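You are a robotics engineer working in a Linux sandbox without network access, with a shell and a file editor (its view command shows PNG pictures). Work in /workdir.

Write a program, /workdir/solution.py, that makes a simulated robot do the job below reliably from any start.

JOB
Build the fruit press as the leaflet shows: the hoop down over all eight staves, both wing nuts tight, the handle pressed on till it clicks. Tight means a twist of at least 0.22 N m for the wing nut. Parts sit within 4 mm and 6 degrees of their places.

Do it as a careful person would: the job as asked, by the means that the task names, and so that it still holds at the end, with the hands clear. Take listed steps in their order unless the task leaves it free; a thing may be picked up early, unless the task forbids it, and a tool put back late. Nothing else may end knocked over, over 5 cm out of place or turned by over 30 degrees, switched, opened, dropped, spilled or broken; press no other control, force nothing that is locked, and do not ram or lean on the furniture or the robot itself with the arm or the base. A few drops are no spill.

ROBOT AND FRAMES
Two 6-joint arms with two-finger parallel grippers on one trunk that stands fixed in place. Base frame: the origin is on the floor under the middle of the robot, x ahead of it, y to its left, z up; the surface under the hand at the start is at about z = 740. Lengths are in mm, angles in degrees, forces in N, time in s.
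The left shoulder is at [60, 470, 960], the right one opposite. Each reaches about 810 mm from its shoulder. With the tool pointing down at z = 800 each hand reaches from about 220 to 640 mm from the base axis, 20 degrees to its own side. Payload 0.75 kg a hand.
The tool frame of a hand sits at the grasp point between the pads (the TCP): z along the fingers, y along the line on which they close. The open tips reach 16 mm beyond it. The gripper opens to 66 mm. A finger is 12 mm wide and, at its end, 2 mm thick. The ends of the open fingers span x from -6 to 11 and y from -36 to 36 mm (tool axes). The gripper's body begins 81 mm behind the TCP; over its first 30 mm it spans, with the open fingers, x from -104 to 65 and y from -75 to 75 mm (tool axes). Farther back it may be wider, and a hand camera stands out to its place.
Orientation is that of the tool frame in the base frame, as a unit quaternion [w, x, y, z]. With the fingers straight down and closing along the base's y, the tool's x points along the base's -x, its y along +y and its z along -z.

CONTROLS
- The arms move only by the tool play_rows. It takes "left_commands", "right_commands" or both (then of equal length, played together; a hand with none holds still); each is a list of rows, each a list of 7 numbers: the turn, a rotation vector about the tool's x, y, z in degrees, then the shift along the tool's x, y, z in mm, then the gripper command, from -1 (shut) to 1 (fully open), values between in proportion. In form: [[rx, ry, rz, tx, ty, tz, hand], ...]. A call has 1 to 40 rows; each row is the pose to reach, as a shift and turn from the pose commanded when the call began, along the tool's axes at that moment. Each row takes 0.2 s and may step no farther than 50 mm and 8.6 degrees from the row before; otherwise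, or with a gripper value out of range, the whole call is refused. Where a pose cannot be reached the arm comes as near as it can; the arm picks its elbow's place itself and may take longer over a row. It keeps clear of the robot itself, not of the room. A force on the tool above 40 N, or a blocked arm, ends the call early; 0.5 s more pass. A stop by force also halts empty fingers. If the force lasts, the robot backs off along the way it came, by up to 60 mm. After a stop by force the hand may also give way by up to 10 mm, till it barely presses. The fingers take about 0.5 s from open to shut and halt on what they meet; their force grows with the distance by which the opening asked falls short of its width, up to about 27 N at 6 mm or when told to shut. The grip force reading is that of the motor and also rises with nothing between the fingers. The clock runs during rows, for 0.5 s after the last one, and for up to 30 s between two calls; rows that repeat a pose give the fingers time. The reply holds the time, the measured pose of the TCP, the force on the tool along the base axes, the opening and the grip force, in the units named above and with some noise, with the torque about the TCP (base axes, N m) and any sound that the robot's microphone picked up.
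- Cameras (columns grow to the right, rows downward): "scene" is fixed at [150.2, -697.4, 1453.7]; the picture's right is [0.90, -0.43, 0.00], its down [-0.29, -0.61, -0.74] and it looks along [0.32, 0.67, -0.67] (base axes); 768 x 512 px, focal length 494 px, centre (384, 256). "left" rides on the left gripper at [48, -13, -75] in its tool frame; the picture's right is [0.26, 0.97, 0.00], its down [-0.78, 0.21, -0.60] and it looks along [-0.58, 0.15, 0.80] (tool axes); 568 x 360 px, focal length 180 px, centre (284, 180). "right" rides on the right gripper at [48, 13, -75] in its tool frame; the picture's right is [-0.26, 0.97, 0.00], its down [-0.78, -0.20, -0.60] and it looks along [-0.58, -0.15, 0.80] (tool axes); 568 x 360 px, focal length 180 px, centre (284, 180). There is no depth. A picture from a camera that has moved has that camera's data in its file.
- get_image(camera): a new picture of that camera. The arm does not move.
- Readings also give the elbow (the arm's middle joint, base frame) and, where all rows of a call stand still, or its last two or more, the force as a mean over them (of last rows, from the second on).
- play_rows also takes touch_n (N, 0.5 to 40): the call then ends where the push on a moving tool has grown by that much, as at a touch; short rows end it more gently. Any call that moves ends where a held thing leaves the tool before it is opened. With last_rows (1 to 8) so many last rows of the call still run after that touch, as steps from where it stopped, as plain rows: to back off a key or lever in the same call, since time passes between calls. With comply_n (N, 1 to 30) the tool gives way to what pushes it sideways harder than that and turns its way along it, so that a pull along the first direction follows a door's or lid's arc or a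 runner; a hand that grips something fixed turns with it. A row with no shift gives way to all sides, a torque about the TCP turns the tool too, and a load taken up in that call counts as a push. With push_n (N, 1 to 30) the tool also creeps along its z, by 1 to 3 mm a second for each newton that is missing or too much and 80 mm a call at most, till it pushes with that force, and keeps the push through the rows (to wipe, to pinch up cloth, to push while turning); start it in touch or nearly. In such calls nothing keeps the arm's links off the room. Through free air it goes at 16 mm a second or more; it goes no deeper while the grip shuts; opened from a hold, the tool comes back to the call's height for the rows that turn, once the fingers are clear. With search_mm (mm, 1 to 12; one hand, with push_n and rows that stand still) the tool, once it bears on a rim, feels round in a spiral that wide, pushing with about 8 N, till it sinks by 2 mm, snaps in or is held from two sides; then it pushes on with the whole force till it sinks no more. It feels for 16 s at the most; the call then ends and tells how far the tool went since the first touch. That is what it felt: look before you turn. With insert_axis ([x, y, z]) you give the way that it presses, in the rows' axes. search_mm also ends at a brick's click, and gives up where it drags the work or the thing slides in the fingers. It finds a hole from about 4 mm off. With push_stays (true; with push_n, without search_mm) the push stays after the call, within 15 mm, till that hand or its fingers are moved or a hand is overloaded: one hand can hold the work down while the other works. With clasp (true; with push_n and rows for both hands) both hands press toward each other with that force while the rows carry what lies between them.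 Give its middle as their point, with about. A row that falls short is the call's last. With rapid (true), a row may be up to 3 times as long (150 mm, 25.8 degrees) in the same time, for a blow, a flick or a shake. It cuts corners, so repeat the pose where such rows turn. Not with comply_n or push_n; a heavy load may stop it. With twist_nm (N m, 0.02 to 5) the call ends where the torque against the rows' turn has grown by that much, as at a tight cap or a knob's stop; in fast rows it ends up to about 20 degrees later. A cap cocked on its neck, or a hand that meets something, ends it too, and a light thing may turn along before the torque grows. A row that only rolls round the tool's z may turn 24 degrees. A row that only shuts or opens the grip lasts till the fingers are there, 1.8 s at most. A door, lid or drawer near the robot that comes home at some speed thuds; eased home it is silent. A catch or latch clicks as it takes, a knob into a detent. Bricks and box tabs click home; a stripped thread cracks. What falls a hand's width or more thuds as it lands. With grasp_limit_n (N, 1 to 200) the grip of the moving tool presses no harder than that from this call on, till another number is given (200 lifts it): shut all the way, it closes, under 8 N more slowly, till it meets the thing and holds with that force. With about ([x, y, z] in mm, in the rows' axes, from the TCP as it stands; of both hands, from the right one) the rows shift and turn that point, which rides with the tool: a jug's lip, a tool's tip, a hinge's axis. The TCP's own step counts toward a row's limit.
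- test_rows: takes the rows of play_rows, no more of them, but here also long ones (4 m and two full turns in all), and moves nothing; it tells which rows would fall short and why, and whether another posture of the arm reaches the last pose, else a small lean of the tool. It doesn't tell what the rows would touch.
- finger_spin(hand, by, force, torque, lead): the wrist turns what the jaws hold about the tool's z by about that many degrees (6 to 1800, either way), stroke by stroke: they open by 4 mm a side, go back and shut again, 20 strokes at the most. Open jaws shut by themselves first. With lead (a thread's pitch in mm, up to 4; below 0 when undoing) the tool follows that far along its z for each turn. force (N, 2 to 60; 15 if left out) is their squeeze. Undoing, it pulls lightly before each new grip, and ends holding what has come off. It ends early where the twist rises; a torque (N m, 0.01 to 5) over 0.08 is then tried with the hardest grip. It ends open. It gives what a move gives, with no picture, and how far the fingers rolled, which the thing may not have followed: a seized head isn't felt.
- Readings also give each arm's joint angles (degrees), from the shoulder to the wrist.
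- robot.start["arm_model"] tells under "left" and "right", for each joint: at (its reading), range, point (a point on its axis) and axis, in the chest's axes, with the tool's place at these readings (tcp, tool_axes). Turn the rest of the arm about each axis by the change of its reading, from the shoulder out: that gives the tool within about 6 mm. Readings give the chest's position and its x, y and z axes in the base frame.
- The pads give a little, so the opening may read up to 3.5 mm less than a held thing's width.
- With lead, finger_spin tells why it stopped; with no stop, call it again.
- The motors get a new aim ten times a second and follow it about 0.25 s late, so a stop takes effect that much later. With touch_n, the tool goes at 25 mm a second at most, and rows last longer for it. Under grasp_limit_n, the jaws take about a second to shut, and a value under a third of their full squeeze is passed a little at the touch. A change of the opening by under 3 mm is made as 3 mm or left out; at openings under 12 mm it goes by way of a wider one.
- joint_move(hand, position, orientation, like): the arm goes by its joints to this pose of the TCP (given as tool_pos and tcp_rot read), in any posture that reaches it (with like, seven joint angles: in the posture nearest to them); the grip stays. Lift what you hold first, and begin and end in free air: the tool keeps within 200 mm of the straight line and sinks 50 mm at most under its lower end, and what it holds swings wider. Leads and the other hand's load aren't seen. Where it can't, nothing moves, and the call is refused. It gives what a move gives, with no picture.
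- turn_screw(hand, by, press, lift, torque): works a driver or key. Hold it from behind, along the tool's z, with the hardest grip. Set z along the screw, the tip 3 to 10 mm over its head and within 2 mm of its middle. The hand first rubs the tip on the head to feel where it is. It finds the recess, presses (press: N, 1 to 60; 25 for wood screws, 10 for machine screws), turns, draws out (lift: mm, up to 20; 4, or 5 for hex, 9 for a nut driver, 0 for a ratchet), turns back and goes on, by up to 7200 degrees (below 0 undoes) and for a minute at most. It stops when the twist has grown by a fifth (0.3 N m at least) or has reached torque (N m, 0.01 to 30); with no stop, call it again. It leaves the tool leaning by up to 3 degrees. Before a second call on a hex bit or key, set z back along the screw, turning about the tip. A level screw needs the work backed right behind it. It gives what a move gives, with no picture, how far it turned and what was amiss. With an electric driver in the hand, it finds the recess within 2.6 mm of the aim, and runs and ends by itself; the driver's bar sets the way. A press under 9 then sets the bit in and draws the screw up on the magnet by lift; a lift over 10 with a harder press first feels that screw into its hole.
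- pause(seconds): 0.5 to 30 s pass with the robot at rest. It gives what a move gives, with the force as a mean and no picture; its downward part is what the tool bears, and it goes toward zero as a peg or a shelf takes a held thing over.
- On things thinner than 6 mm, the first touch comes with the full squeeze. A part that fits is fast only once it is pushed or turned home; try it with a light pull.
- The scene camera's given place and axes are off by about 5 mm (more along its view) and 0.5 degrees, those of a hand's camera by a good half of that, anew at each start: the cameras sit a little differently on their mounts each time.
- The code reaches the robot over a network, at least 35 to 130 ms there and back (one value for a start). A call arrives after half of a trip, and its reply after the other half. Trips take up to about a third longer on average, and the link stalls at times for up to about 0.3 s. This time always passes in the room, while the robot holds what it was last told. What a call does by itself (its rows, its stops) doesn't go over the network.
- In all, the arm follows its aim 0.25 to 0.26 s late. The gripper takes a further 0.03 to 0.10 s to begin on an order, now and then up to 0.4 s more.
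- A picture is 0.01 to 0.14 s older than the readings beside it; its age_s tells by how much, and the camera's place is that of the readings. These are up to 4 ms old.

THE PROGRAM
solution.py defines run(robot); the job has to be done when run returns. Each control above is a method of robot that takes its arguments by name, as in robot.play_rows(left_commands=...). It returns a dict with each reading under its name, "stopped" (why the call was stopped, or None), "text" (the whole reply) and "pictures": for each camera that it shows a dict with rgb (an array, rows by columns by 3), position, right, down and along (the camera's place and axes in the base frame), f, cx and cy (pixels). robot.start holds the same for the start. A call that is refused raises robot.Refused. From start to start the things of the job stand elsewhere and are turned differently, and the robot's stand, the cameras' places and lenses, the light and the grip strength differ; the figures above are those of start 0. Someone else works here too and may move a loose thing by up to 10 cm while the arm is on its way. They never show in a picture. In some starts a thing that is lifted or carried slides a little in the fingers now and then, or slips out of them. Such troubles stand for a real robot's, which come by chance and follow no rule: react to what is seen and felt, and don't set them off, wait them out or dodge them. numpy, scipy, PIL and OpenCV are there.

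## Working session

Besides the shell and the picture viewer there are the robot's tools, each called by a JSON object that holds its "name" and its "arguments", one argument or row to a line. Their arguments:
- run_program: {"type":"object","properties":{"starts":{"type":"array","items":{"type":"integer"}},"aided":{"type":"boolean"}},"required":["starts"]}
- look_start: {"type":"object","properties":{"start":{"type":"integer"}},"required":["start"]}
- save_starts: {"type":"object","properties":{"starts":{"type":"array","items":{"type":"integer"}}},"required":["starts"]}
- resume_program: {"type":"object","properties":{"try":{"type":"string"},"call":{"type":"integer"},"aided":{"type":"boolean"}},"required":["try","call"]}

Start 0 reads:
t: 0.0
left_tool_pos: [395.9, 302.3, 1024.2]
left_tcp_rot: [-0.01, 0.001, 1.0, 0.004]
left_contact_force: [-0.2, 0.8, 0.5]
left_wrist_torque: [0.03, 0.0, -0.01]
left_finger_gap: 66.0
left_grip_force: 0.1
left_joint angles: [26.5, 4.2, 0.0, 91.7, 0.1, 85.3, 26.3]
left_elbow: [132.9, 434.1, 1255.0]
right_tool_pos: [342.7, -79.8, 1019.6]
right_tcp_rot: [-0.007, -0.004, 1.0, -0.009]
right_contact_force: [-0.3, -0.5, 0.2]
right_wrist_torque: [-0.02, 0.04, 0.01]
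right_finger_gap: 66.0
right_grip_force: 0.0
right_joint angles: [54.0, 26.4, 0.0, 60.3, 0.1, 94.6, 53.4]
right_elbow: [170.0, -319.0, 1202.0]
chest position: [0.3, 0.0, 960.0]
chest axes: [[1.0, 0.0, 0.0], [0.0, 1.0, 0.0], [0.0, 0.0, 1.0]]
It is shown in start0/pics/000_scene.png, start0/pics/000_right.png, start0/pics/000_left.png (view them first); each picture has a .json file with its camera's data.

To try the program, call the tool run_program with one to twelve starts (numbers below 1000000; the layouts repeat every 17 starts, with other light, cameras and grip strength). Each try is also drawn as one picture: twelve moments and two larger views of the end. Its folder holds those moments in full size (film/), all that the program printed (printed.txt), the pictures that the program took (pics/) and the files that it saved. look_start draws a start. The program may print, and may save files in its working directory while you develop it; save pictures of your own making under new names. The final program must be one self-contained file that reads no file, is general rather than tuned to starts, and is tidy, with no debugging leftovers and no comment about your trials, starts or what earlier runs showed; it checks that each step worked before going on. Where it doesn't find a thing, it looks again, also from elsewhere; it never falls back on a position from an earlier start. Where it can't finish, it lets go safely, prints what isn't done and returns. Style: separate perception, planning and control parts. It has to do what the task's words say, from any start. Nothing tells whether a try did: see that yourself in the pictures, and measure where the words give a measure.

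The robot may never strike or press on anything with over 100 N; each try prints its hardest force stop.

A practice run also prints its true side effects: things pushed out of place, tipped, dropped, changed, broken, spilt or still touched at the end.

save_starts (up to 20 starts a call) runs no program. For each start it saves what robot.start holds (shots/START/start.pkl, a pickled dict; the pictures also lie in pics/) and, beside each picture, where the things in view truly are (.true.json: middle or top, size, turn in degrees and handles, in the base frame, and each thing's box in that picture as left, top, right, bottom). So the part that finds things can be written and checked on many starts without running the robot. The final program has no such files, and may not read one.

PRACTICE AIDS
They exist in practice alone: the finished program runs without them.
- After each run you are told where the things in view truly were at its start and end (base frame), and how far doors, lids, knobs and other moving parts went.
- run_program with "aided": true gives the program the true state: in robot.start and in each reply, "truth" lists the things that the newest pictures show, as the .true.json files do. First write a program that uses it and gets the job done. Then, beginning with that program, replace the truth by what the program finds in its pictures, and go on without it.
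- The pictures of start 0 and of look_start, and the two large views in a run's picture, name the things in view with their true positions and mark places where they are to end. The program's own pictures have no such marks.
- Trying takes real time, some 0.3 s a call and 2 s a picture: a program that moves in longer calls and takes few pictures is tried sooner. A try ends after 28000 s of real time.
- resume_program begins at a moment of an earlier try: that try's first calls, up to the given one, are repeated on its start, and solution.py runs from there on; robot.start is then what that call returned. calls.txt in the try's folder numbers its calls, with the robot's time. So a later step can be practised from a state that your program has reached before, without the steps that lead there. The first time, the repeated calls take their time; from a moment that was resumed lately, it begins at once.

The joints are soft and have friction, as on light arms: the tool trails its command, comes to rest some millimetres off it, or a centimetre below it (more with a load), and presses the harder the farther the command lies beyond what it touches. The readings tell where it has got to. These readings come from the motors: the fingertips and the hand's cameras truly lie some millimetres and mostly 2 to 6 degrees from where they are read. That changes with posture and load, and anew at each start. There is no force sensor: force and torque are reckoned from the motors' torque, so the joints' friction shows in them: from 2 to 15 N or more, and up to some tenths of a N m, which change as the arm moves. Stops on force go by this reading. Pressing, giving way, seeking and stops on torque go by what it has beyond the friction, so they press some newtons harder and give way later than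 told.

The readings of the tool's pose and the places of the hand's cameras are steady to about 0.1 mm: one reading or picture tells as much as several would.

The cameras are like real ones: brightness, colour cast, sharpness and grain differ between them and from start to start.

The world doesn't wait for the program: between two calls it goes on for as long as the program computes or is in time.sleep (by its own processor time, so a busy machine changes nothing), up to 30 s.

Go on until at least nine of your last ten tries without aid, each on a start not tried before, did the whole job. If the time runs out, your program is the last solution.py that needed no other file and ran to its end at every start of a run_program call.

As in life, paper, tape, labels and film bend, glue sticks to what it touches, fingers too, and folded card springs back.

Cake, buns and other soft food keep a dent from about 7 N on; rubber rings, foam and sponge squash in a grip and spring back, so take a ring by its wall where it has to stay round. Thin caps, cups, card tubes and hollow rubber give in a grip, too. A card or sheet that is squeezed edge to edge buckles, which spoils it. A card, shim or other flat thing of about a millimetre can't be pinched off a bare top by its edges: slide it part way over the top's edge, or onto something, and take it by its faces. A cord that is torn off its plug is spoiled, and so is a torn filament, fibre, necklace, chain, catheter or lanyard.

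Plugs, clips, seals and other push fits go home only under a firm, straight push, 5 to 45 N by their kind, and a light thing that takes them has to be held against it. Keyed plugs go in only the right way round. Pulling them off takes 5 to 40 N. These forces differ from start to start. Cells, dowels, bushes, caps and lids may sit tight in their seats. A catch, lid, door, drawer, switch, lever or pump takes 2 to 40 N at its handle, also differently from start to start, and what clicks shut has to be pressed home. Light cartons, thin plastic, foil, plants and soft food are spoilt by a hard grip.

```bash
cd /workdir && ls -laR . | head -50 && cat start0/pics/*.json; nproc; free -g; python3 -V; python3 -c "import cv2, scipy, numpy; print(cv2.__version__, scipy.__version__, numpy.__version__)"
```

```text
.:
total 16
drwxr-xr-x  4 agent agent 4096 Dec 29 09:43 .
drwxr-xr-x 22 root  root  4096 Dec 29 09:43 ..
drwxr-xr-x  2 agent agent 4096 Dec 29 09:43 pics
drwxr-xr-x  3 agent agent 4096 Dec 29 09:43 start0

./pics:
total 8
drwxr-xr-x 2 agent agent 4096 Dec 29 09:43 .
drwxr-xr-x 4 agent agent 4096 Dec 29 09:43 ..

./start0:
total 12
drwxr-xr-x 3 agent agent 4096 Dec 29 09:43 .
drwxr-xr-x 4 agent agent 4096 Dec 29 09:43 ..
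drwxr-xr-x 2 agent agent 4096 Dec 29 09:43 pics

./start0/pics:
total 1204
drwxr-xr-x 2 agent agent   4096 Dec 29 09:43 .
drwxr-xr-x 3 agent agent   4096 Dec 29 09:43 ..
-rw-r--r-- 1 agent agent    195 Jan  1  1970 000_left.json
-rw-r--r-- 1 agent agent 303537 Jan  1  1970 000_left.png
-rw-r--r-- 1 agent agent    198 Jan  1  1970 000_right.json
-rw-r--r-- 1 agent agent 283756 Jan  1  1970 000_right.png
-rw-r--r-- 1 agent agent    196 Jan  1  1970 000_scene.json
-rw-r--r-- 1 agent agent 615339 Jan  1  1970 000_scene.png
{"position": [350.0, 288.4, 1098.6], "right": [-0.2539, 0.9671, 0.0139], "down": [0.7878, 0.1984, 0.583], "along": [0.5611, 0.1591, -0.8123], "f": 180.1, "cx": 284.0, "cy": 180.0, "age_s": 0.093}{"position": [295.5, -67.5, 1094.2], "right": [0.2467, 0.9689, -0.0198], "down": [0.7865, -0.1882, 0.5883], "along": [0.5663, -0.1606, -0.8084], "f": 180.1, "cx": 284.0, "cy": 180.0, "age_s": 0.085}{"position": [150.2, -697.4, 1453.7], "right": [0.9046, -0.4262, 0.0], "down": [-0.2859, -0.6069, -0.7416], "along": [0.316, 0.6708, -0.6709], "f": 493.7, "cx": 384.0, "cy": 256.0, "age_s": 0.069}2
               total        used        free      shared  buff/cache   available
Mem:               3           0           3           0           0           3
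Swap:              0           0           0
Python 3.13.15
4.12.0 1.16.1 2.3.5
```

View /workdir/start0/pics/000_scene.png

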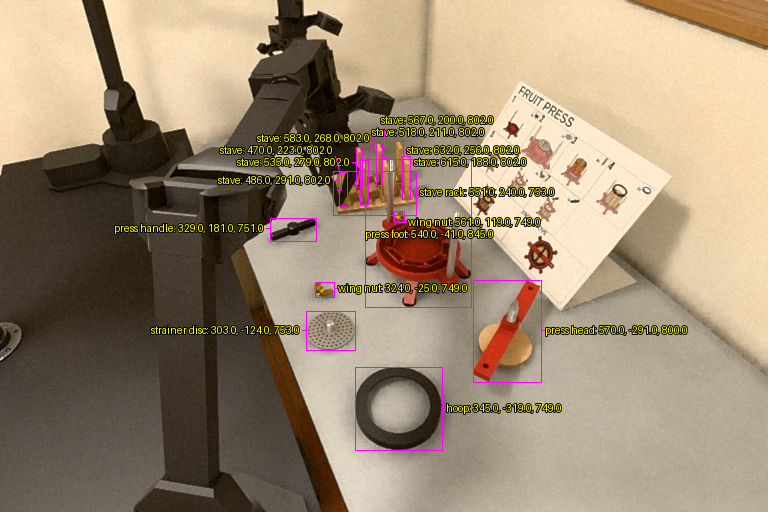

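View /workdir/start0/pics/000_right.png

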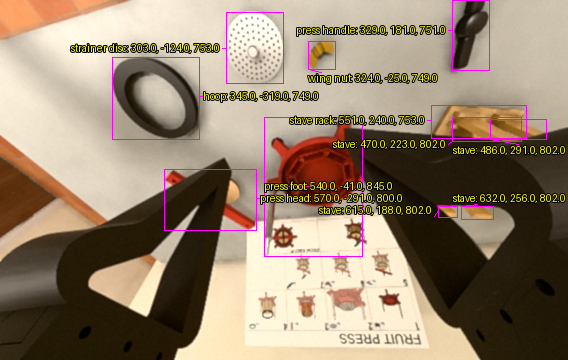

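View /workdir/start0/pics/000_left.png

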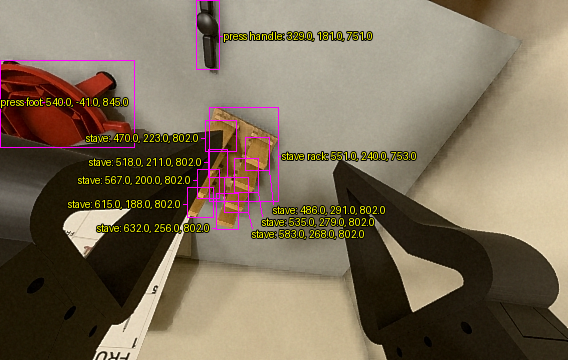

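{"name": "save_starts", "arguments": {
  "starts": [0,1,2,3,4,5,6,7,8,9,10,11,12,13,14,15,16]
}}

```text
shots/0: start.pkl, pics/000_scene.true.json, pics/000_right.true.json, pics/000_left.true.json
shots/1: start.pkl, pics/000_scene.true.json, pics/000_right.true.json, pics/000_left.true.json
shots/2: start.pkl, pics/000_scene.true.json, pics/000_right.true.json, pics/000_left.true.json
shots/3: start.pkl, pics/000_scene.true.json, pics/000_right.true.json, pics/000_left.true.json
shots/4: start.pkl, pics/000_scene.true.json, pics/000_right.true.json, pics/000_left.true.json
shots/5: start.pkl, pics/000_scene.true.json, pics/000_right.true.json, pics/000_left.true.json
shots/6: start.pkl, pics/000_scene.true.json, pics/000_right.true.json, pics/000_left.true.json
shots/7: start.pkl, pics/000_scene.true.json, pics/000_right.true.json, pics/000_left.true.json
shots/8: start.pkl, pics/000_scene.true.json, pics/000_right.true.json, pics/000_left.true.json
shots/9: start.pkl, pics/000_scene.true.json, pics/000_right.true.json, pics/000_left.true.json
shots/10: start.pkl, pics/000_scene.true.json, pics/000_right.true.json, pics/000_left.true.json
shots/11: start.pkl, pics/000_scene.true.json, pics/000_right.true.json, pics/000_left.true.json
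shots/12: start.pkl, pics/000_scene.true.json, pics/000_right.true.json, pics/000_left.true.json
shots/13: start.pkl, pics/000_scene.true.json, pics/000_right.true.json, pics/000_left.true.json
shots/14: start.pkl, pics/000_scene.true.json, pics/000_right.true.json, pics/000_left.true.json
shots/15: start.pkl, pics/000_scene.true.json, pics/000_right.true.json, pics/000_left.true.json
shots/16: start.pkl, pics/000_scene.true.json, pics/000_right.true.json, pics/000_left.true.json
```

```bash
cd /workdir && ls -la shots/0 shots/0/pics; cat shots/0/pics/000_scene.true.json; echo; python3 -c "
import pickle,pprint
d=pickle.load(open('shots/0/start.pkl','rb'))
for k,v in d.items():
    if k=='pictures':
        for c,p in v.items(): print(c,{a:(b.shape if a=='rgb' else b) for a,b in p.items()})
    else: print(k,v)
"
```

```text
shots/0:
total 2368
drwxr-xr-x  3 agent agent    4096 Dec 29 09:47 .
drwxr-xr-x 19 agent agent    4096 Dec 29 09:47 ..
drwxr-xr-x  2 agent agent    4096 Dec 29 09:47 pics
-rw-r--r--  1 agent agent 2411203 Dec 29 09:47 start.pkl

shots/0/pics:
total 1236
drwxr-xr-x 2 agent agent   4096 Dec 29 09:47 .
drwxr-xr-x 3 agent agent   4096 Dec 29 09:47 ..
-rw-r--r-- 1 agent agent    195 Jan  1  1970 000_left.json
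-rw-r--r-- 1 agent agent 308454 Jan  1  1970 000_left.png
-rw-r--r-- 1 agent agent   2565 Jan  1  1970 000_left.true.json
-rw-r--r-- 1 agent agent    198 Jan  1  1970 000_right.json
-rw-r--r-- 1 agent agent 279360 Jan  1  1970 000_right.png
-rw-r--r-- 1 agent agent   2563 Jan  1  1970 000_right.true.json
-rw-r--r-- 1 agent agent    196 Jan  1  1970 000_scene.json
-rw-r--r-- 1 agent agent 636321 Jan  1  1970 000_scene.png
-rw-r--r-- 1 agent agent   2716 Jan  1  1970 000_scene.true.json
{"time_s": 0.0, "things": [{"name": "press foot", "centre": [540.0, -41.0, 845.0], "size": [228.0, 197.0, 211.0], "yaw": 98.0, "tilt": 0, "foot_top_z": [740.0, 951.0], "box": [365, 159, 471, 307]}, {"name": "strainer disc", "centre": [303.0, -124.0, 753.0], "size": [89.0, 89.0, 26.0], "yaw": -71.0, "tilt": 0, "foot_top_z": [740.0, 766.0], "box": [306, 311, 355, 350]}, {"name": "stave", "centre": [486.0, 291.0, 802.0], "size": [34.0, 10.0, 100.0], "yaw": -103.0, "tilt": 0, "foot_top_z": [752.0, 852.0], "box": [337, 174, 341, 190]}, {"name": "stave", "centre": [535.0, 279.0, 802.0], "size": [34.0, 10.0, 100.0], "yaw": -103.0, "tilt": 0, "foot_top_z": [752.0, 852.0], "box": [356, 147, 362, 187]}, {"name": "stave", "centre": [583.0, 268.0, 802.0], "size": [34.0, 10.0, 100.0], "yaw": -103.0, "tilt": 0, "foot_top_z": [752.0, 852.0], "box": [376, 143, 382, 185]}, {"name": "stave", "centre": [632.0, 256.0, 802.0], "size": [34.0, 10.0, 100.0], "yaw": -103.0, "tilt": 0, "foot_top_z": [752.0, 852.0], "box": [395, 141, 403, 183]}, {"name": "stave", "centre": [470.0, 223.0, 802.0], "size": [34.0, 10.0, 100.0], "yaw": -103.0, "tilt": 0, "foot_top_z": [752.0, 852.0], "box": [339, 172, 347, 206]}, {"name": "stave", "centre": [518.0, 211.0, 802.0], "size": [34.0, 10.0, 100.0], "yaw": -103.0, "tilt": 0, "foot_top_z":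 [752.0, 852.0], "box": [360, 160, 368, 204]}, {"name": "stave", "centre": [567.0, 200.0, 802.0], "size": [34.0, 10.0, 100.0], "yaw": -103.0, "tilt": 0, "foot_top_z": [752.0, 852.0], "box": [381, 158, 389, 201]}, {"name": "stave", "centre": [615.0, 188.0, 802.0], "size": [34.0, 10.0, 100.0], "yaw": -103.0, "tilt": 0, "foot_top_z": [752.0, 852.0], "box": [402, 156, 410, 199]}, {"name": "hoop", "centre": [345.0, -319.0, 749.0], "size": [139.0, 139.0, 18.0], "yaw": 178.0, "tilt": 0, "foot_top_z": [740.0, 758.0], "box": [355, 367, 442, 450]}, {"name": "press head", "centre": [570.0, -291.0, 800.0], "size": [232.0, 92.0, 121.0], "yaw": 32.0, "tilt": 0, "foot_top_z": [740.0, 861.0], "box": [473, 280, 541, 382]}, {"name": "wing nut", "centre": [324.0, -25.0, 749.0], "size": [42.0, 18.0, 22.0], "yaw": 119.0, "tilt": 90, "foot_top_z": [740.0, 758.0], "box": [315, 282, 334, 297]}, {"name": "wing nut", "centre": [561.0, 119.0, 749.0], "size": [42.0, 18.0, 22.0], "yaw": -157.0, "tilt": 90, "foot_top_z": [740.0, 758.0], "box": [394, 211, 404, 222]}, {"name": "press handle", "centre": [329.0, 181.0, 751.0], "size": [26.0, 110.0, 23.0], "yaw": 97.0, "tilt": 0, "foot_top_z": [740.0, 763.0], "box": [270, 218, 316, 241]}, {"name": "stave rack", "centre": [551.0, 240.0, 753.0], "size": [130.0, 190.0, 26.0], "yaw": -103.0, "tilt": 0, "foot_top_z": [740.0, 766.0], "box": [333, 171, 416, 215]}]}
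stopped None
text t: 0.0
left_tool_pos: [395.9, 302.3, 1024.2]
left_tcp_rot: [-0.01, 0.001, 1.0, 0.004]
left_contact_force: [-0.2, 0.8, 0.5]
left_wrist_torque: [0.03, 0.0, -0.01]
left_finger_gap: 66.0
left_grip_force: 0.1
left_joint angles: [26.5, 4.2, 0.0, 91.7, 0.1, 85.3, 26.3]
left_elbow: [132.9, 434.1, 1255.0]
right_tool_pos: [342.7, -79.8, 1019.6]
right_tcp_rot: [-0.007, -0.004, 1.0, -0.009]
right_contact_force: [-0.3, -0.5, 0.2]
right_wrist_torque: [-0.02, 0.04, 0.01]
right_finger_gap: 66.0
right_grip_force: 0.0
right_joint angles: [54.0, 26.4, 0.0, 60.3, 0.1, 94.6, 53.4]
right_elbow: [170.0, -319.0, 1202.0]
chest position: [0.3, 0.0, 960.0]
chest axes: [[1.0, 0.0, 0.0], [0.0, 1.0, 0.0], [0.0, 0.0, 1.0]]
t 0.0
left_tool_pos [395.9, 302.3, 1024.2]
left_tcp_rot [-0.01, 0.001, 1.0, 0.004]
left_contact_force [-0.2, 0.8, 0.5]
left_wrist_torque [0.03, 0.0, -0.01]
left_finger_gap 66.0
left_grip_force 0.1
left_joint angles [26.5, 4.2, 0.0, 91.7, 0.1, 85.3, 26.3]
left_elbow [132.9, 434.1, 1255.0]
right_tool_pos [342.7, -79.8, 1019.6]
right_tcp_rot [-0.007, -0.004, 1.0, -0.009]
right_contact_force [-0.3, -0.5, 0.2]
right_wrist_torque [-0.02, 0.04, 0.01]
right_finger_gap 66.0
right_grip_force 0.0
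right_joint angles [54.0, 26.4, 0.0, 60.3, 0.1, 94.6, 53.4]
right_elbow [170.0, -319.0, 1202.0]
chest position [0.3, 0.0, 960.0]
chest axes [[1.0, 0.0, 0.0], [0.0, 1.0, 0.0], [0.0, 0.0, 1.0]]
scene {'position': array([ 150.2, -697.4, 1453.7]), 'right': array([ 0.9046, -0.4262,  0.    ]), 'down': array([-0.2859, -0.6069, -0.7416]), 'along': array([ 0.316 ,  0.6708, -0.6709]), 'f': 493.7, 'cx': 384.0, 'cy': 256.0, 'age_s': 0.069, 'rgb': (512, 768, 3)}
right {'position': array([ 295.5,  -67.5, 1094.2]), 'right': array([ 0.2467,  0.9689, -0.0198]), 'down': array([ 0.7865, -0.1882,  0.5883]), 'along': array([ 0.5663, -0.1606, -0.8084]), 'f': 180.1, 'cx': 284.0, 'cy': 180.0, 'age_s': 0.085, 'rgb': (360, 568, 3)}
left {'position': array([ 350. ,  288.4, 1098.6]), 'right': array([-0.2539,  0.9671,  0.0139]), 'down': array([0.7878, 0.1984, 0.583 ]), 'along': array([ 0.5611,  0.1591, -0.8123]), 'f': 180.1, 'cx': 284.0, 'cy': 180.0, 'age_s': 0.093, 'rgb': (360, 568, 3)}
arm_model {'left': {'at': [26.5, 4.23, 0.0, 91.67, 0.08, 85.32, 26.32], 'range': [[-175.0, 175.0], [-104.0, 70.0], [0.0, 0.0], [2.0, 178.0], [-175.0, 175.0], [-105.0, 126.0], [-175.0, 175.0]], 'point': [[60.0, 470.0, -48.0], [60.0, 470.0, 0.0], [60.0, 470.0, 0.0], [132.9, 433.6, 294.8], [311.0, 344.8, 274.2], [400.0, 300.5, 263.9], [397.9, 301.3, 159.2]], 'axis': [[0.0, 0.0, -1.0], [0.4463, 0.8949, 0.0], [0.0, 0.0, 0.0], [0.4463, 0.8949, 0.0], [-0.8902, 0.4439, 0.1028], [0.4461, 0.895, -0.0014], [0.0197, -0.0082, 0.9998]], 'slides': [False, False, False, False, False, False, False], 'tcp': [396.1, 302.1, 64.2], 'tool_axes': [[-0.9998, 0.0022, 0.0189], [0.0023, 1.0, 0.0082], [-0.0189, 0.0082, -0.9998]]}, 'right': {'at': [54.01, 26.44, 0.0, 60.3, 0.1, 94.58, 53.44], 'range': [[-175.0, 175.0], [-104.0, 70.0], [0.0, 0.0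], [2.0, 178.0], [-175.0, 175.0], [-105.0, 126.0], [-175.0, 175.0]], 'point': [[60.0, -470.0, -48.1], [60.0, -470.0, 0.0], [60.0, -470.0, 0.0], [169.8, -318.8, 242.1], [287.1, -157.2, 253.5], [345.8, -76.4, 259.1], [344.2, -78.3, 154.4]], 'axis': [[0.0, 0.0, 1.0], [-0.8092, 0.5876, 0.0], [0.0, 0.0, 0.0], [-0.8092, 0.5876, 0.0], [0.5866, 0.8079, 0.0568], [-0.8092, 0.5875, 0.0017], [-0.0149, -0.0177, -0.9997]], 'slides': [False, False, False, False, False, False, False], 'tcp': [342.9, -79.9, 59.5], 'tool_axes': [[-0.9999, -0.0093, 0.0143], [-0.0095, 0.9998, -0.0175], [-0.0141, -0.0177, -0.9997]]}}
```

View /workdir/shots/0/pics/000_scene.png

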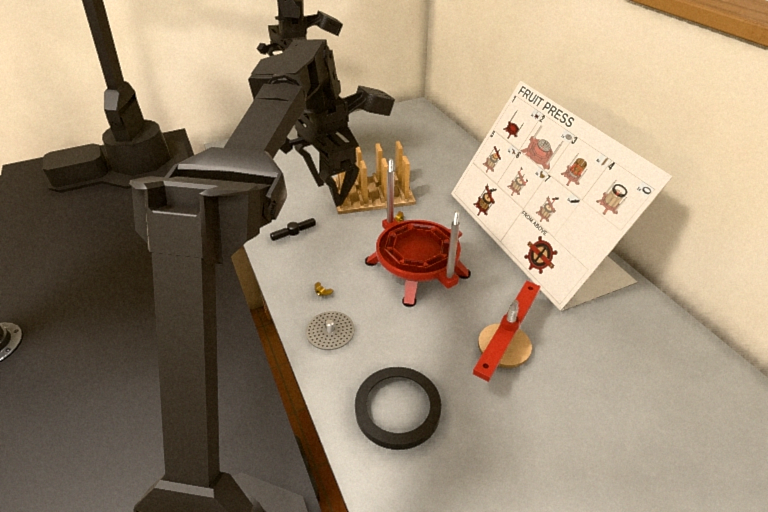

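```bash
cd /workdir && mkdir -p v && python3 -c "
import json,pickle,cv2,numpy as np
for s in range(17):
    d=pickle.load(open(f'shots/{s}/start.pkl','rb'))
    T={}
    for c in ['scene','left','right']:
        for t in json.load(open(f'shots/{s}/pics/000_{c}.true.json'))['things']:
            T[(t['name'],tuple(t['centre']))]=t
    print('==',s,d['left_tool_pos'],d['right_tool_pos'],d['chest position'],d['pictures']['scene']['position'],d['pictures']['scene']['f'],d['pictures']['left']['f'],d['pictures']['right']['f'])
    n=0
    for k,t in T.items():
        if t['name']=='stave':
            n+=1
            if n>1: continue
        print('   ',t['name'],t['centre'],t['size'],t['yaw'],t['tilt'],t['foot_top_z'])
ims=[cv2.imread(f'shots/{s}/pics/000_scene.png') for s in range(17)]
for j in range(3):
    g=ims[1+j*6:7+j*6]
    while len(g)<6: g.append(ims[0])
    cv2.imwrite(f'v/m{j}.png',np.vstack([np.hstack(g[i*2:i*2+2]) for i in range(3)]))
im=ims[0][70:320,440:680]
cv2.imwrite('v/leaf.png',cv2.resize(im,None,fx=5,fy=5,interpolation=cv2.INTER_CUBIC))
"
```

```text
== 0 [395.9, 302.3, 1024.2] [342.7, -79.8, 1019.6] [0.3, 0.0, 960.0] [ 150.2 -697.4 1453.7] 493.7 180.1 180.1
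    press foot [540.0, -41.0, 845.0] [228.0, 197.0, 211.0] 98.0 0 [740.0, 951.0]
    strainer disc [303.0, -124.0, 753.0] [89.0, 89.0, 26.0] -71.0 0 [740.0, 766.0]
    stave [486.0, 291.0, 802.0] [34.0, 10.0, 100.0] -103.0 0 [752.0, 852.0]
    hoop [345.0, -319.0, 749.0] [139.0, 139.0, 18.0] 178.0 0 [740.0, 758.0]
    press head [570.0, -291.0, 800.0] [232.0, 92.0, 121.0] 32.0 0 [740.0, 861.0]
    wing nut [324.0, -25.0, 749.0] [42.0, 18.0, 22.0] 119.0 90 [740.0, 758.0]
    wing nut [561.0, 119.0, 749.0] [42.0, 18.0, 22.0] -157.0 90 [740.0, 758.0]
    press handle [329.0, 181.0, 751.0] [26.0, 110.0, 23.0] 97.0 0 [740.0, 763.0]
    stave rack [551.0, 240.0, 753.0] [130.0, 190.0, 26.0] -103.0 0 [740.0, 766.0]
== 1 [337.1, 248.0, 1035.0] [339.1, -94.8, 990.9] [0.2, -0.1, 960.0] [  115.7 -1033.8  1627.7] 703.4 180.1 180.1
    press foot [441.0, -8.0, 845.0] [228.0, 197.0, 211.0] -79.0 0 [740.0, 951.0]
    strainer disc [626.0, -44.0, 753.0] [89.0, 89.0, 26.0] -170.0 0 [740.0, 766.0]
    stave [401.0, 281.0, 802.0] [34.0, 10.0, 100.0] -95.0 0 [752.0, 852.0]
    hoop [331.0, -312.0, 749.0] [139.0, 139.0, 18.0] -159.0 0 [740.0, 758.0]
    press head [497.0, -313.0, 800.0] [232.0, 92.0, 121.0] -92.0 0 [740.0, 861.0]
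    wing nut [287.0, -131.0, 749.0] [42.0, 18.0, 22.0] 90.0 90 [740.0, 758.0]
    wing nut [387.0, -182.0, 749.0] [42.0, 18.0, 22.0] 74.0 90 [740.0, 758.0]
    press handle [509.0, 406.0, 751.0] [26.0, 110.0, 23.0] 7.0 0 [740.0, 763.0]
    stave rack [473.0, 240.0, 753.0] [130.0, 190.0, 26.0] -95.0 0 [740.0, 766.0]
== 2 [342.5, 286.7, 1084.7] [283.1, -54.0, 1071.4] [0.0, -0.1, 960.1] [ -92.7  381.4 1600.9] 663.5 180.1 180.1
    press foot [441.0, -38.0, 845.0] [228.0, 197.0, 211.0] -90.0 0 [740.0, 951.0]
    strainer disc [334.0, -345.0, 753.0] [89.0, 89.0, 26.0] 85.0 0 [740.0, 766.0]
    stave [365.0, 203.0, 802.0] [34.0, 10.0, 100.0] -92.0 0 [752.0, 852.0]
    hoop [404.0, -511.0, 749.0] [139.0, 139.0, 18.0] -21.0 0 [740.0, 758.0]
    press head [610.0, -310.0, 800.0] [232.0, 92.0, 121.0] 71.0 0 [740.0, 861.0]
    wing nut [534.0, 325.0, 749.0] [42.0, 18.0, 22.0] 62.0 90 [740.0, 758.0]
    wing nut [303.0, -162.0, 749.0] [42.0, 18.0, 22.0] -50.0 90 [740.0, 758.0]
    press handle [370.0, 284.0, 751.0] [26.0, 110.0, 23.0] -111.0 0 [740.0, 763.0]
    stave rack [439.0, 166.0, 753.0] [130.0, 190.0, 26.0] -92.0 0 [740.0, 766.0]
== 3 [319.4, 152.9, 1012.7] [344.1, -74.2, 990.9] [0.1, -0.0, 959.9] [ 203.8  524.  1602.1] 691.8 180.1 180.1
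    press foot [456.0, -8.0, 845.0] [228.0, 197.0, 211.0] -86.0 0 [740.0, 951.0]
    strainer disc [278.0, -75.0, 753.0] [89.0, 89.0, 26.0] 179.0 0 [740.0, 766.0]
    stave [318.0, 235.0, 802.0] [34.0, 10.0, 100.0] -92.0 0 [752.0, 852.0]
    hoop [324.0, -318.0, 749.0] [139.0, 139.0, 18.0] 105.0 0 [740.0, 758.0]
    press head [624.0, -315.0, 800.0] [232.0, 92.0, 121.0] 83.0 0 [740.0, 861.0]
    wing nut [461.0, -228.0, 749.0] [42.0, 18.0, 22.0] -115.0 90 [740.0, 758.0]
    wing nut [287.0, 51.0, 749.0] [42.0, 18.0, 22.0] 43.0 90 [740.0, 758.0]
    press handle [584.0, 225.0, 751.0] [26.0, 110.0, 23.0] -4.0 0 [740.0, 763.0]
    stave rack [392.0, 197.0, 753.0] [130.0, 190.0, 26.0] -92.0 0 [740.0, 766.0]
== 4 [321.3, 268.3, 1118.2] [350.4, -22.2, 989.3] [-0.0, -0.2, 959.7] [ 258.3 -806.2 1485.5] 468.7 180.1 180.1
    press foot [495.0, -9.0, 845.0] [228.0, 197.0, 211.0] -92.0 0 [740.0, 951.0]
    strainer disc [319.0, -209.0, 753.0] [89.0, 89.0, 26.0] -127.0 0 [740.0, 766.0]
    stave [455.0, 297.0, 802.0] [34.0, 10.0, 100.0] -92.0 0 [752.0, 852.0]
    hoop [348.0, -414.0, 749.0] [139.0, 139.0, 18.0] -89.0 0 [740.0, 758.0]
    press head [558.0, -281.0, 800.0] [232.0, 92.0, 121.0] 133.0 0 [740.0, 861.0]
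    wing nut [423.0, 152.0, 749.0] [42.0, 18.0, 22.0] 138.0 90 [740.0, 758.0]
    wing nut [368.0, 231.0, 749.0] [42.0, 18.0, 22.0] 169.0 90 [740.0, 758.0]
    press handle [668.0, 113.0, 751.0] [26.0, 110.0, 23.0] 172.0 0 [740.0, 763.0]
    stave rack [529.0, 260.0, 753.0] [130.0, 190.0, 26.0] -92.0 0 [740.0, 766.0]
== 5 [306.0, 178.5, 1101.2] [335.2, -107.9, 992.3] [-0.1, -0.0, 960.0] [ 147.6 -814.7 1493.9] 495.0 180.1 180.1
    press foot [617.0, -116.0, 845.0] [228.0, 197.0, 211.0] -81.0 0 [740.0, 951.0]
    strainer disc [371.0, -231.0, 753.0] [89.0, 89.0, 26.0] -56.0 0 [740.0, 766.0]
    stave [444.0, 179.0, 802.0] [34.0, 10.0, 100.0] -98.0 0 [752.0, 852.0]
    hoop [388.0, -435.0, 749.0] [139.0, 139.0, 18.0] -33.0 0 [740.0, 758.0]
    press head [621.0, -370.0, 800.0] [232.0, 92.0, 121.0] -141.0 0 [740.0, 861.0]
    wing nut [301.0, 126.0, 749.0] [42.0, 18.0, 22.0] 90.0 90 [740.0, 758.0]
    wing nut [328.0, -67.0, 749.0] [42.0, 18.0, 22.0] -57.0 90 [740.0, 758.0]
    press handle [678.0, 218.0, 751.0] [26.0, 110.0, 23.0] 174.0 0 [740.0, 763.0]
    stave rack [514.0, 134.0, 753.0] [130.0, 190.0, 26.0] -98.0 0 [740.0, 766.0]
== 6 [368.7, 196.8, 993.1] [277.2, -81.4, 1063.6] [-0.1, -0.1, 960.0] [ 200.2 -110.3 1922.3] 664.6 180.1 180.1
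    press foot [532.0, -54.0, 845.0] [228.0, 197.0, 211.0] 101.0 0 [740.0, 951.0]
    strainer disc [304.0, -36.0, 753.0] [89.0, 89.0, 26.0] 93.0 0 [740.0, 766.0]
    stave [380.0, 201.0, 802.0] [34.0, 10.0, 100.0] -92.0 0 [752.0, 852.0]
    hoop [342.0, -363.0, 749.0] [139.0, 139.0, 18.0] 17.0 0 [740.0, 758.0]
    press head [590.0, -448.0, 800.0] [232.0, 92.0, 121.0] -109.0 0 [740.0, 861.0]
    wing nut [356.0, -215.0, 749.0] [42.0, 18.0, 22.0] 101.0 90 [740.0, 758.0]
    wing nut [304.0, 166.0, 749.0] [42.0, 18.0, 22.0] 85.0 90 [740.0, 758.0]
    press handle [627.0, 323.0, 751.0] [26.0, 110.0, 23.0] 90.0 0 [740.0, 763.0]
    stave rack [453.0, 164.0, 753.0] [130.0, 190.0, 26.0] -92.0 0 [740.0, 766.0]
== 7 [299.6, 188.8, 1095.0] [284.4, -45.1, 1042.2] [0.0, 0.0, 960.0] [ 190.2 -744.9 1591.3] 455.6 180.1 180.1
    press foot [494.0, -58.0, 845.0] [228.0, 197.0, 211.0] -85.0 0 [740.0, 951.0]
    strainer disc [408.0, -269.0, 753.0] [89.0, 89.0, 26.0] 130.0 0 [740.0, 766.0]
    stave [483.0, 240.0, 802.0] [34.0, 10.0, 100.0] -89.0 0 [752.0, 852.0]
    hoop [419.0, -459.0, 749.0] [139.0, 139.0, 18.0] 48.0 0 [740.0, 758.0]
    press head [626.0, -346.0, 800.0] [232.0, 92.0, 121.0] 112.0 0 [740.0, 861.0]
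    wing nut [419.0, 134.0, 749.0] [42.0, 18.0, 22.0] 27.0 90 [740.0, 758.0]
    wing nut [692.0, -129.0, 749.0] [42.0, 18.0, 22.0] 171.0 90 [740.0, 758.0]
    press handle [377.0, 241.0, 751.0] [26.0, 110.0, 23.0] 48.0 0 [740.0, 763.0]
    stave rack [559.0, 207.0, 753.0] [130.0, 190.0, 26.0] -89.0 0 [740.0, 766.0]
== 8 [310.1, 171.1, 1069.7] [333.7, -113.6, 1050.1] [0.1, 0.0, 960.2] [ 177.9  439.8 1530.6] 624.4 180.1 180.1
    press foot [441.0, -72.0, 845.0] [228.0, 197.0, 211.0] -170.0 0 [740.0, 951.0]
    strainer disc [300.0, -268.0, 753.0] [89.0, 89.0, 26.0] -74.0 0 [740.0, 766.0]
    stave [449.0, 194.0, 802.0] [34.0, 10.0, 100.0] -102.0 0 [752.0, 852.0]
    hoop [304.0, -428.0, 749.0] [139.0, 139.0, 18.0] -92.0 0 [740.0, 758.0]
    press head [534.0, -422.0, 800.0] [232.0, 92.0, 121.0] -75.0 0 [740.0, 861.0]
    wing nut [271.0, -166.0, 749.0] [42.0, 18.0, 22.0] 10.0 90 [740.0, 758.0]
    wing nut [265.0, -65.0, 749.0] [42.0, 18.0, 22.0] 60.0 90 [740.0, 758.0]
    press handle [334.0, 163.0, 751.0] [26.0, 110.0, 23.0] -16.0 0 [740.0, 763.0]
    stave rack [515.0, 144.0, 753.0] [130.0, 190.0, 26.0] -102.0 0 [740.0, 766.0]
== 9 [424.7, 307.5, 1018.9] [345.2, -70.6, 1019.3] [-0.1, -0.0, 959.9] [  -71.4 -1066.5  1618.4] 703.4 180.1 180.1
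    press foot [495.0, -51.0, 845.0] [228.0, 197.0, 211.0] -94.0 0 [740.0, 951.0]
    strainer disc [344.0, -240.0, 753.0] [89.0, 89.0, 26.0] -87.0 0 [740.0, 766.0]
    stave [450.0, 195.0, 802.0] [34.0, 10.0, 100.0] -90.0 0 [752.0, 852.0]
    hoop [389.0, -432.0, 749.0] [139.0, 139.0, 18.0] -134.0 0 [740.0, 758.0]
    press head [628.0, -310.0, 800.0] [232.0, 92.0, 121.0] -25.0 0 [740.0, 861.0]
    wing nut [310.0, 56.0, 749.0] [42.0, 18.0, 22.0] 160.0 90 [740.0, 758.0]
    wing nut [344.0, -135.0, 749.0] [42.0, 18.0, 22.0] 90.0 90 [740.0, 758.0]
    press handle [570.0, 267.0, 751.0] [26.0, 110.0, 23.0] 104.0 0 [740.0, 763.0]
    stave rack [525.0, 160.0, 753.0] [130.0, 190.0, 26.0] -90.0 0 [740.0, 766.0]
== 10 [351.2, 227.5, 1034.7] [335.9, -106.4, 992.5] [-0.1, 0.1, 960.0] [ 241.3  570.5 1599.5] 564.0 180.1 180.1
    press foot [486.0, -39.0, 845.0] [228.0, 197.0, 211.0] -87.0 0 [740.0, 951.0]
    strainer disc [293.0, -161.0, 753.0] [89.0, 89.0, 26.0] 17.0 0 [740.0, 766.0]
    stave [446.0, 212.0, 802.0] [34.0, 10.0, 100.0] -67.0 0 [752.0, 852.0]
    hoop [340.0, -330.0, 749.0] [139.0, 139.0, 18.0] 92.0 0 [740.0, 758.0]
    press head [602.0, -334.0, 800.0] [232.0, 92.0, 121.0] -118.0 0 [740.0, 861.0]
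    wing nut [273.0, -30.0, 749.0] [42.0, 18.0, 22.0] 48.0 90 [740.0, 758.0]
    wing nut [402.0, 375.0, 749.0] [42.0, 18.0, 22.0] 133.0 90 [740.0, 758.0]
    press handle [304.0, 302.0, 751.0] [26.0, 110.0, 23.0] -100.0 0 [740.0, 763.0]
    stave rack [529.0, 209.0, 753.0] [130.0, 190.0, 26.0] -67.0 0 [740.0, 766.0]
== 11 [298.4, 190.4, 1110.1] [350.6, -30.5, 990.7] [0.1, -0.0, 960.2] [   12.7 -1116.3  1588.3] 703.4 180.1 180.1
    press foot [544.0, -20.0, 845.0] [228.0, 197.0, 211.0] 37.0 0 [740.0, 951.0]
    strainer disc [302.0, -157.0, 753.0] [89.0, 89.0, 26.0] -63.0 0 [740.0, 766.0]
    stave [404.0, 245.0, 802.0] [34.0, 10.0, 100.0] -88.0 0 [752.0, 852.0]
    hoop [354.0, -373.0, 749.0] [139.0, 139.0, 18.0] -129.0 0 [740.0, 758.0]
    press head [538.0, -387.0, 800.0] [232.0, 92.0, 121.0] 87.0 0 [740.0, 861.0]
    wing nut [321.0, 47.0, 749.0] [42.0, 18.0, 22.0] -112.0 90 [740.0, 758.0]
    wing nut [298.0, 280.0, 749.0] [42.0, 18.0, 22.0] -67.0 90 [740.0, 758.0]
    press handle [550.0, 337.0, 751.0] [26.0, 110.0, 23.0] 116.0 0 [740.0, 763.0]
    stave rack [481.0, 213.0, 753.0] [130.0, 190.0, 26.0] -88.0 0 [740.0, 766.0]
== 12 [352.8, 223.9, 1042.4] [335.2, -109.9, 992.6] [-0.0, 0.1, 959.9] [ 293.   -82.2 1889.3] 659.8 180.1 180.1
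    press foot [581.0, -75.0, 845.0] [228.0, 197.0, 211.0] 102.0 0 [740.0, 951.0]
    strainer disc [394.0, -127.0, 753.0] [89.0, 89.0, 26.0] 3.0 0 [740.0, 766.0]
    stave [454.0, 187.0, 802.0] [34.0, 10.0, 100.0] -93.0 0 [752.0, 852.0]
    hoop [384.0, -444.0, 749.0] [139.0, 139.0, 18.0] -100.0 0 [740.0, 758.0]
    press head [621.0, -409.0, 800.0] [232.0, 92.0, 121.0] 83.0 0 [740.0, 861.0]
    wing nut [361.0, 129.0, 749.0] [42.0, 18.0, 22.0] -153.0 90 [740.0, 758.0]
    wing nut [388.0, -29.0, 749.0] [42.0, 18.0, 22.0] -20.0 90 [740.0, 758.0]
    press handle [547.0, 318.0, 751.0] [26.0, 110.0, 23.0] 158.0 0 [740.0, 763.0]
    stave rack [528.0, 148.0, 753.0] [130.0, 190.0, 26.0] -93.0 0 [740.0, 766.0]
== 13 [350.2, 227.9, 1021.8] [329.9, -124.8, 1043.4] [0.1, -0.1, 960.1] [ 368.5 -915.7 1431.9] 580.9 180.1 180.1
    press foot [565.0, -31.0, 845.0] [228.0, 197.0, 211.0] -90.0 0 [740.0, 951.0]
    strainer disc [388.0, -223.0, 753.0] [89.0, 89.0, 26.0] -101.0 0 [740.0, 766.0]
    stave [436.0, 231.0, 802.0] [34.0, 10.0, 100.0] -98.0 0 [752.0, 852.0]
    hoop [402.0, -378.0, 749.0] [139.0, 139.0, 18.0] 178.0 0 [740.0, 758.0]
    press head [647.0, -346.0, 800.0] [232.0, 92.0, 121.0] -81.0 0 [740.0, 861.0]
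    wing nut [302.0, -81.0, 749.0] [42.0, 18.0, 22.0] -2.0 90 [740.0, 758.0]
    wing nut [315.0, 42.0, 749.0] [42.0, 18.0, 22.0] 147.0 90 [740.0, 758.0]
    press handle [743.0, 227.0, 751.0] [26.0, 110.0, 23.0] -88.0 0 [740.0, 763.0]
    stave rack [506.0, 186.0, 753.0] [130.0, 190.0, 26.0] -98.0 0 [740.0, 766.0]
== 14 [349.2, 284.9, 1080.0] [280.1, -70.0, 1055.7] [-0.1, 0.1, 960.0] [ 202.9 -671.5 1623.6] 465.9 180.1 180.1
    press foot [521.0, -65.0, 845.0] [228.0, 197.0, 211.0] 69.0 0 [740.0, 951.0]
    strainer disc [313.0, -75.0, 753.0] [89.0, 89.0, 26.0] 17.0 0 [740.0, 766.0]
    stave [376.0, 246.0, 802.0] [34.0, 10.0, 100.0] -89.0 0 [752.0, 852.0]
    hoop [316.0, -398.0, 749.0] [139.0, 139.0, 18.0] -83.0 0 [740.0, 758.0]
    press head [599.0, -374.0, 800.0] [232.0, 92.0, 121.0] 54.0 0 [740.0, 861.0]
    wing nut [296.0, 96.0, 749.0] [42.0, 18.0, 22.0] 24.0 90 [740.0, 758.0]
    wing nut [291.0, -198.0, 749.0] [42.0, 18.0, 22.0] -36.0 90 [740.0, 758.0]
    press handle [630.0, 187.0, 751.0] [26.0, 110.0, 23.0] -24.0 0 [740.0, 763.0]
    stave rack [451.0, 212.0, 753.0] [130.0, 190.0, 26.0] -89.0 0 [740.0, 766.0]
== 15 [328.5, 130.9, 992.9] [378.7, -174.9, 992.6] [-0.1, 0.1, 960.0] [ 134.8 -825.4 1456. ] 509.7 180.1 180.1
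    press foot [586.0, -103.0, 845.0] [228.0, 197.0, 211.0] -113.0 0 [740.0, 951.0]
    strainer disc [376.0, -228.0, 753.0] [89.0, 89.0, 26.0] -89.0 0 [740.0, 766.0]
    stave [361.0, 199.0, 802.0] [34.0, 10.0, 100.0] -84.0 0 [752.0, 852.0]
    hoop [339.0, -408.0, 749.0] [139.0, 139.0, 18.0] -119.0 0 [740.0, 758.0]
    press head [559.0, -432.0, 800.0] [232.0, 92.0, 121.0] -127.0 0 [740.0, 861.0]
    wing nut [326.0, -132.0, 749.0] [42.0, 18.0, 22.0] -123.0 90 [740.0, 758.0]
    wing nut [384.0, 18.0, 749.0] [42.0, 18.0, 22.0] -8.0 90 [740.0, 758.0]
    press handle [386.0, 359.0, 751.0] [26.0, 110.0, 23.0] 107.0 0 [740.0, 763.0]
    stave rack [439.0, 172.0, 753.0] [130.0, 190.0, 26.0] -84.0 0 [740.0, 766.0]
== 16 [414.1, 278.2, 1047.0] [347.2, -53.9, 990.4] [-0.1, 0.0, 959.9] [ 108.6 -863.6 1947.3] 608.6 180.1 180.1
    press foot [510.0, -19.0, 845.0] [228.0, 197.0, 211.0] -84.0 0 [740.0, 951.0]
    strainer disc [316.0, -222.0, 753.0] [89.0, 89.0, 26.0] 69.0 0 [740.0, 766.0]
    stave [484.0, 289.0, 802.0] [34.0, 10.0, 100.0] -96.0 0 [752.0, 852.0]
    hoop [375.0, -469.0, 749.0] [139.0, 139.0, 18.0] 91.0 0 [740.0, 758.0]
    press head [568.0, -271.0, 800.0] [232.0, 92.0, 121.0] 144.0 0 [740.0, 861.0]
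    wing nut [318.0, -64.0, 749.0] [42.0, 18.0, 22.0] -77.0 90 [740.0, 758.0]
    wing nut [368.0, 79.0, 749.0] [42.0, 18.0, 22.0] 92.0 90 [740.0, 758.0]
    press handle [368.0, 354.0, 751.0] [26.0, 110.0, 23.0] 141.0 0 [740.0, 763.0]
    stave rack [555.0, 247.0, 753.0] [130.0, 190.0, 26.0] -96.0 0 [740.0, 766.0]
```

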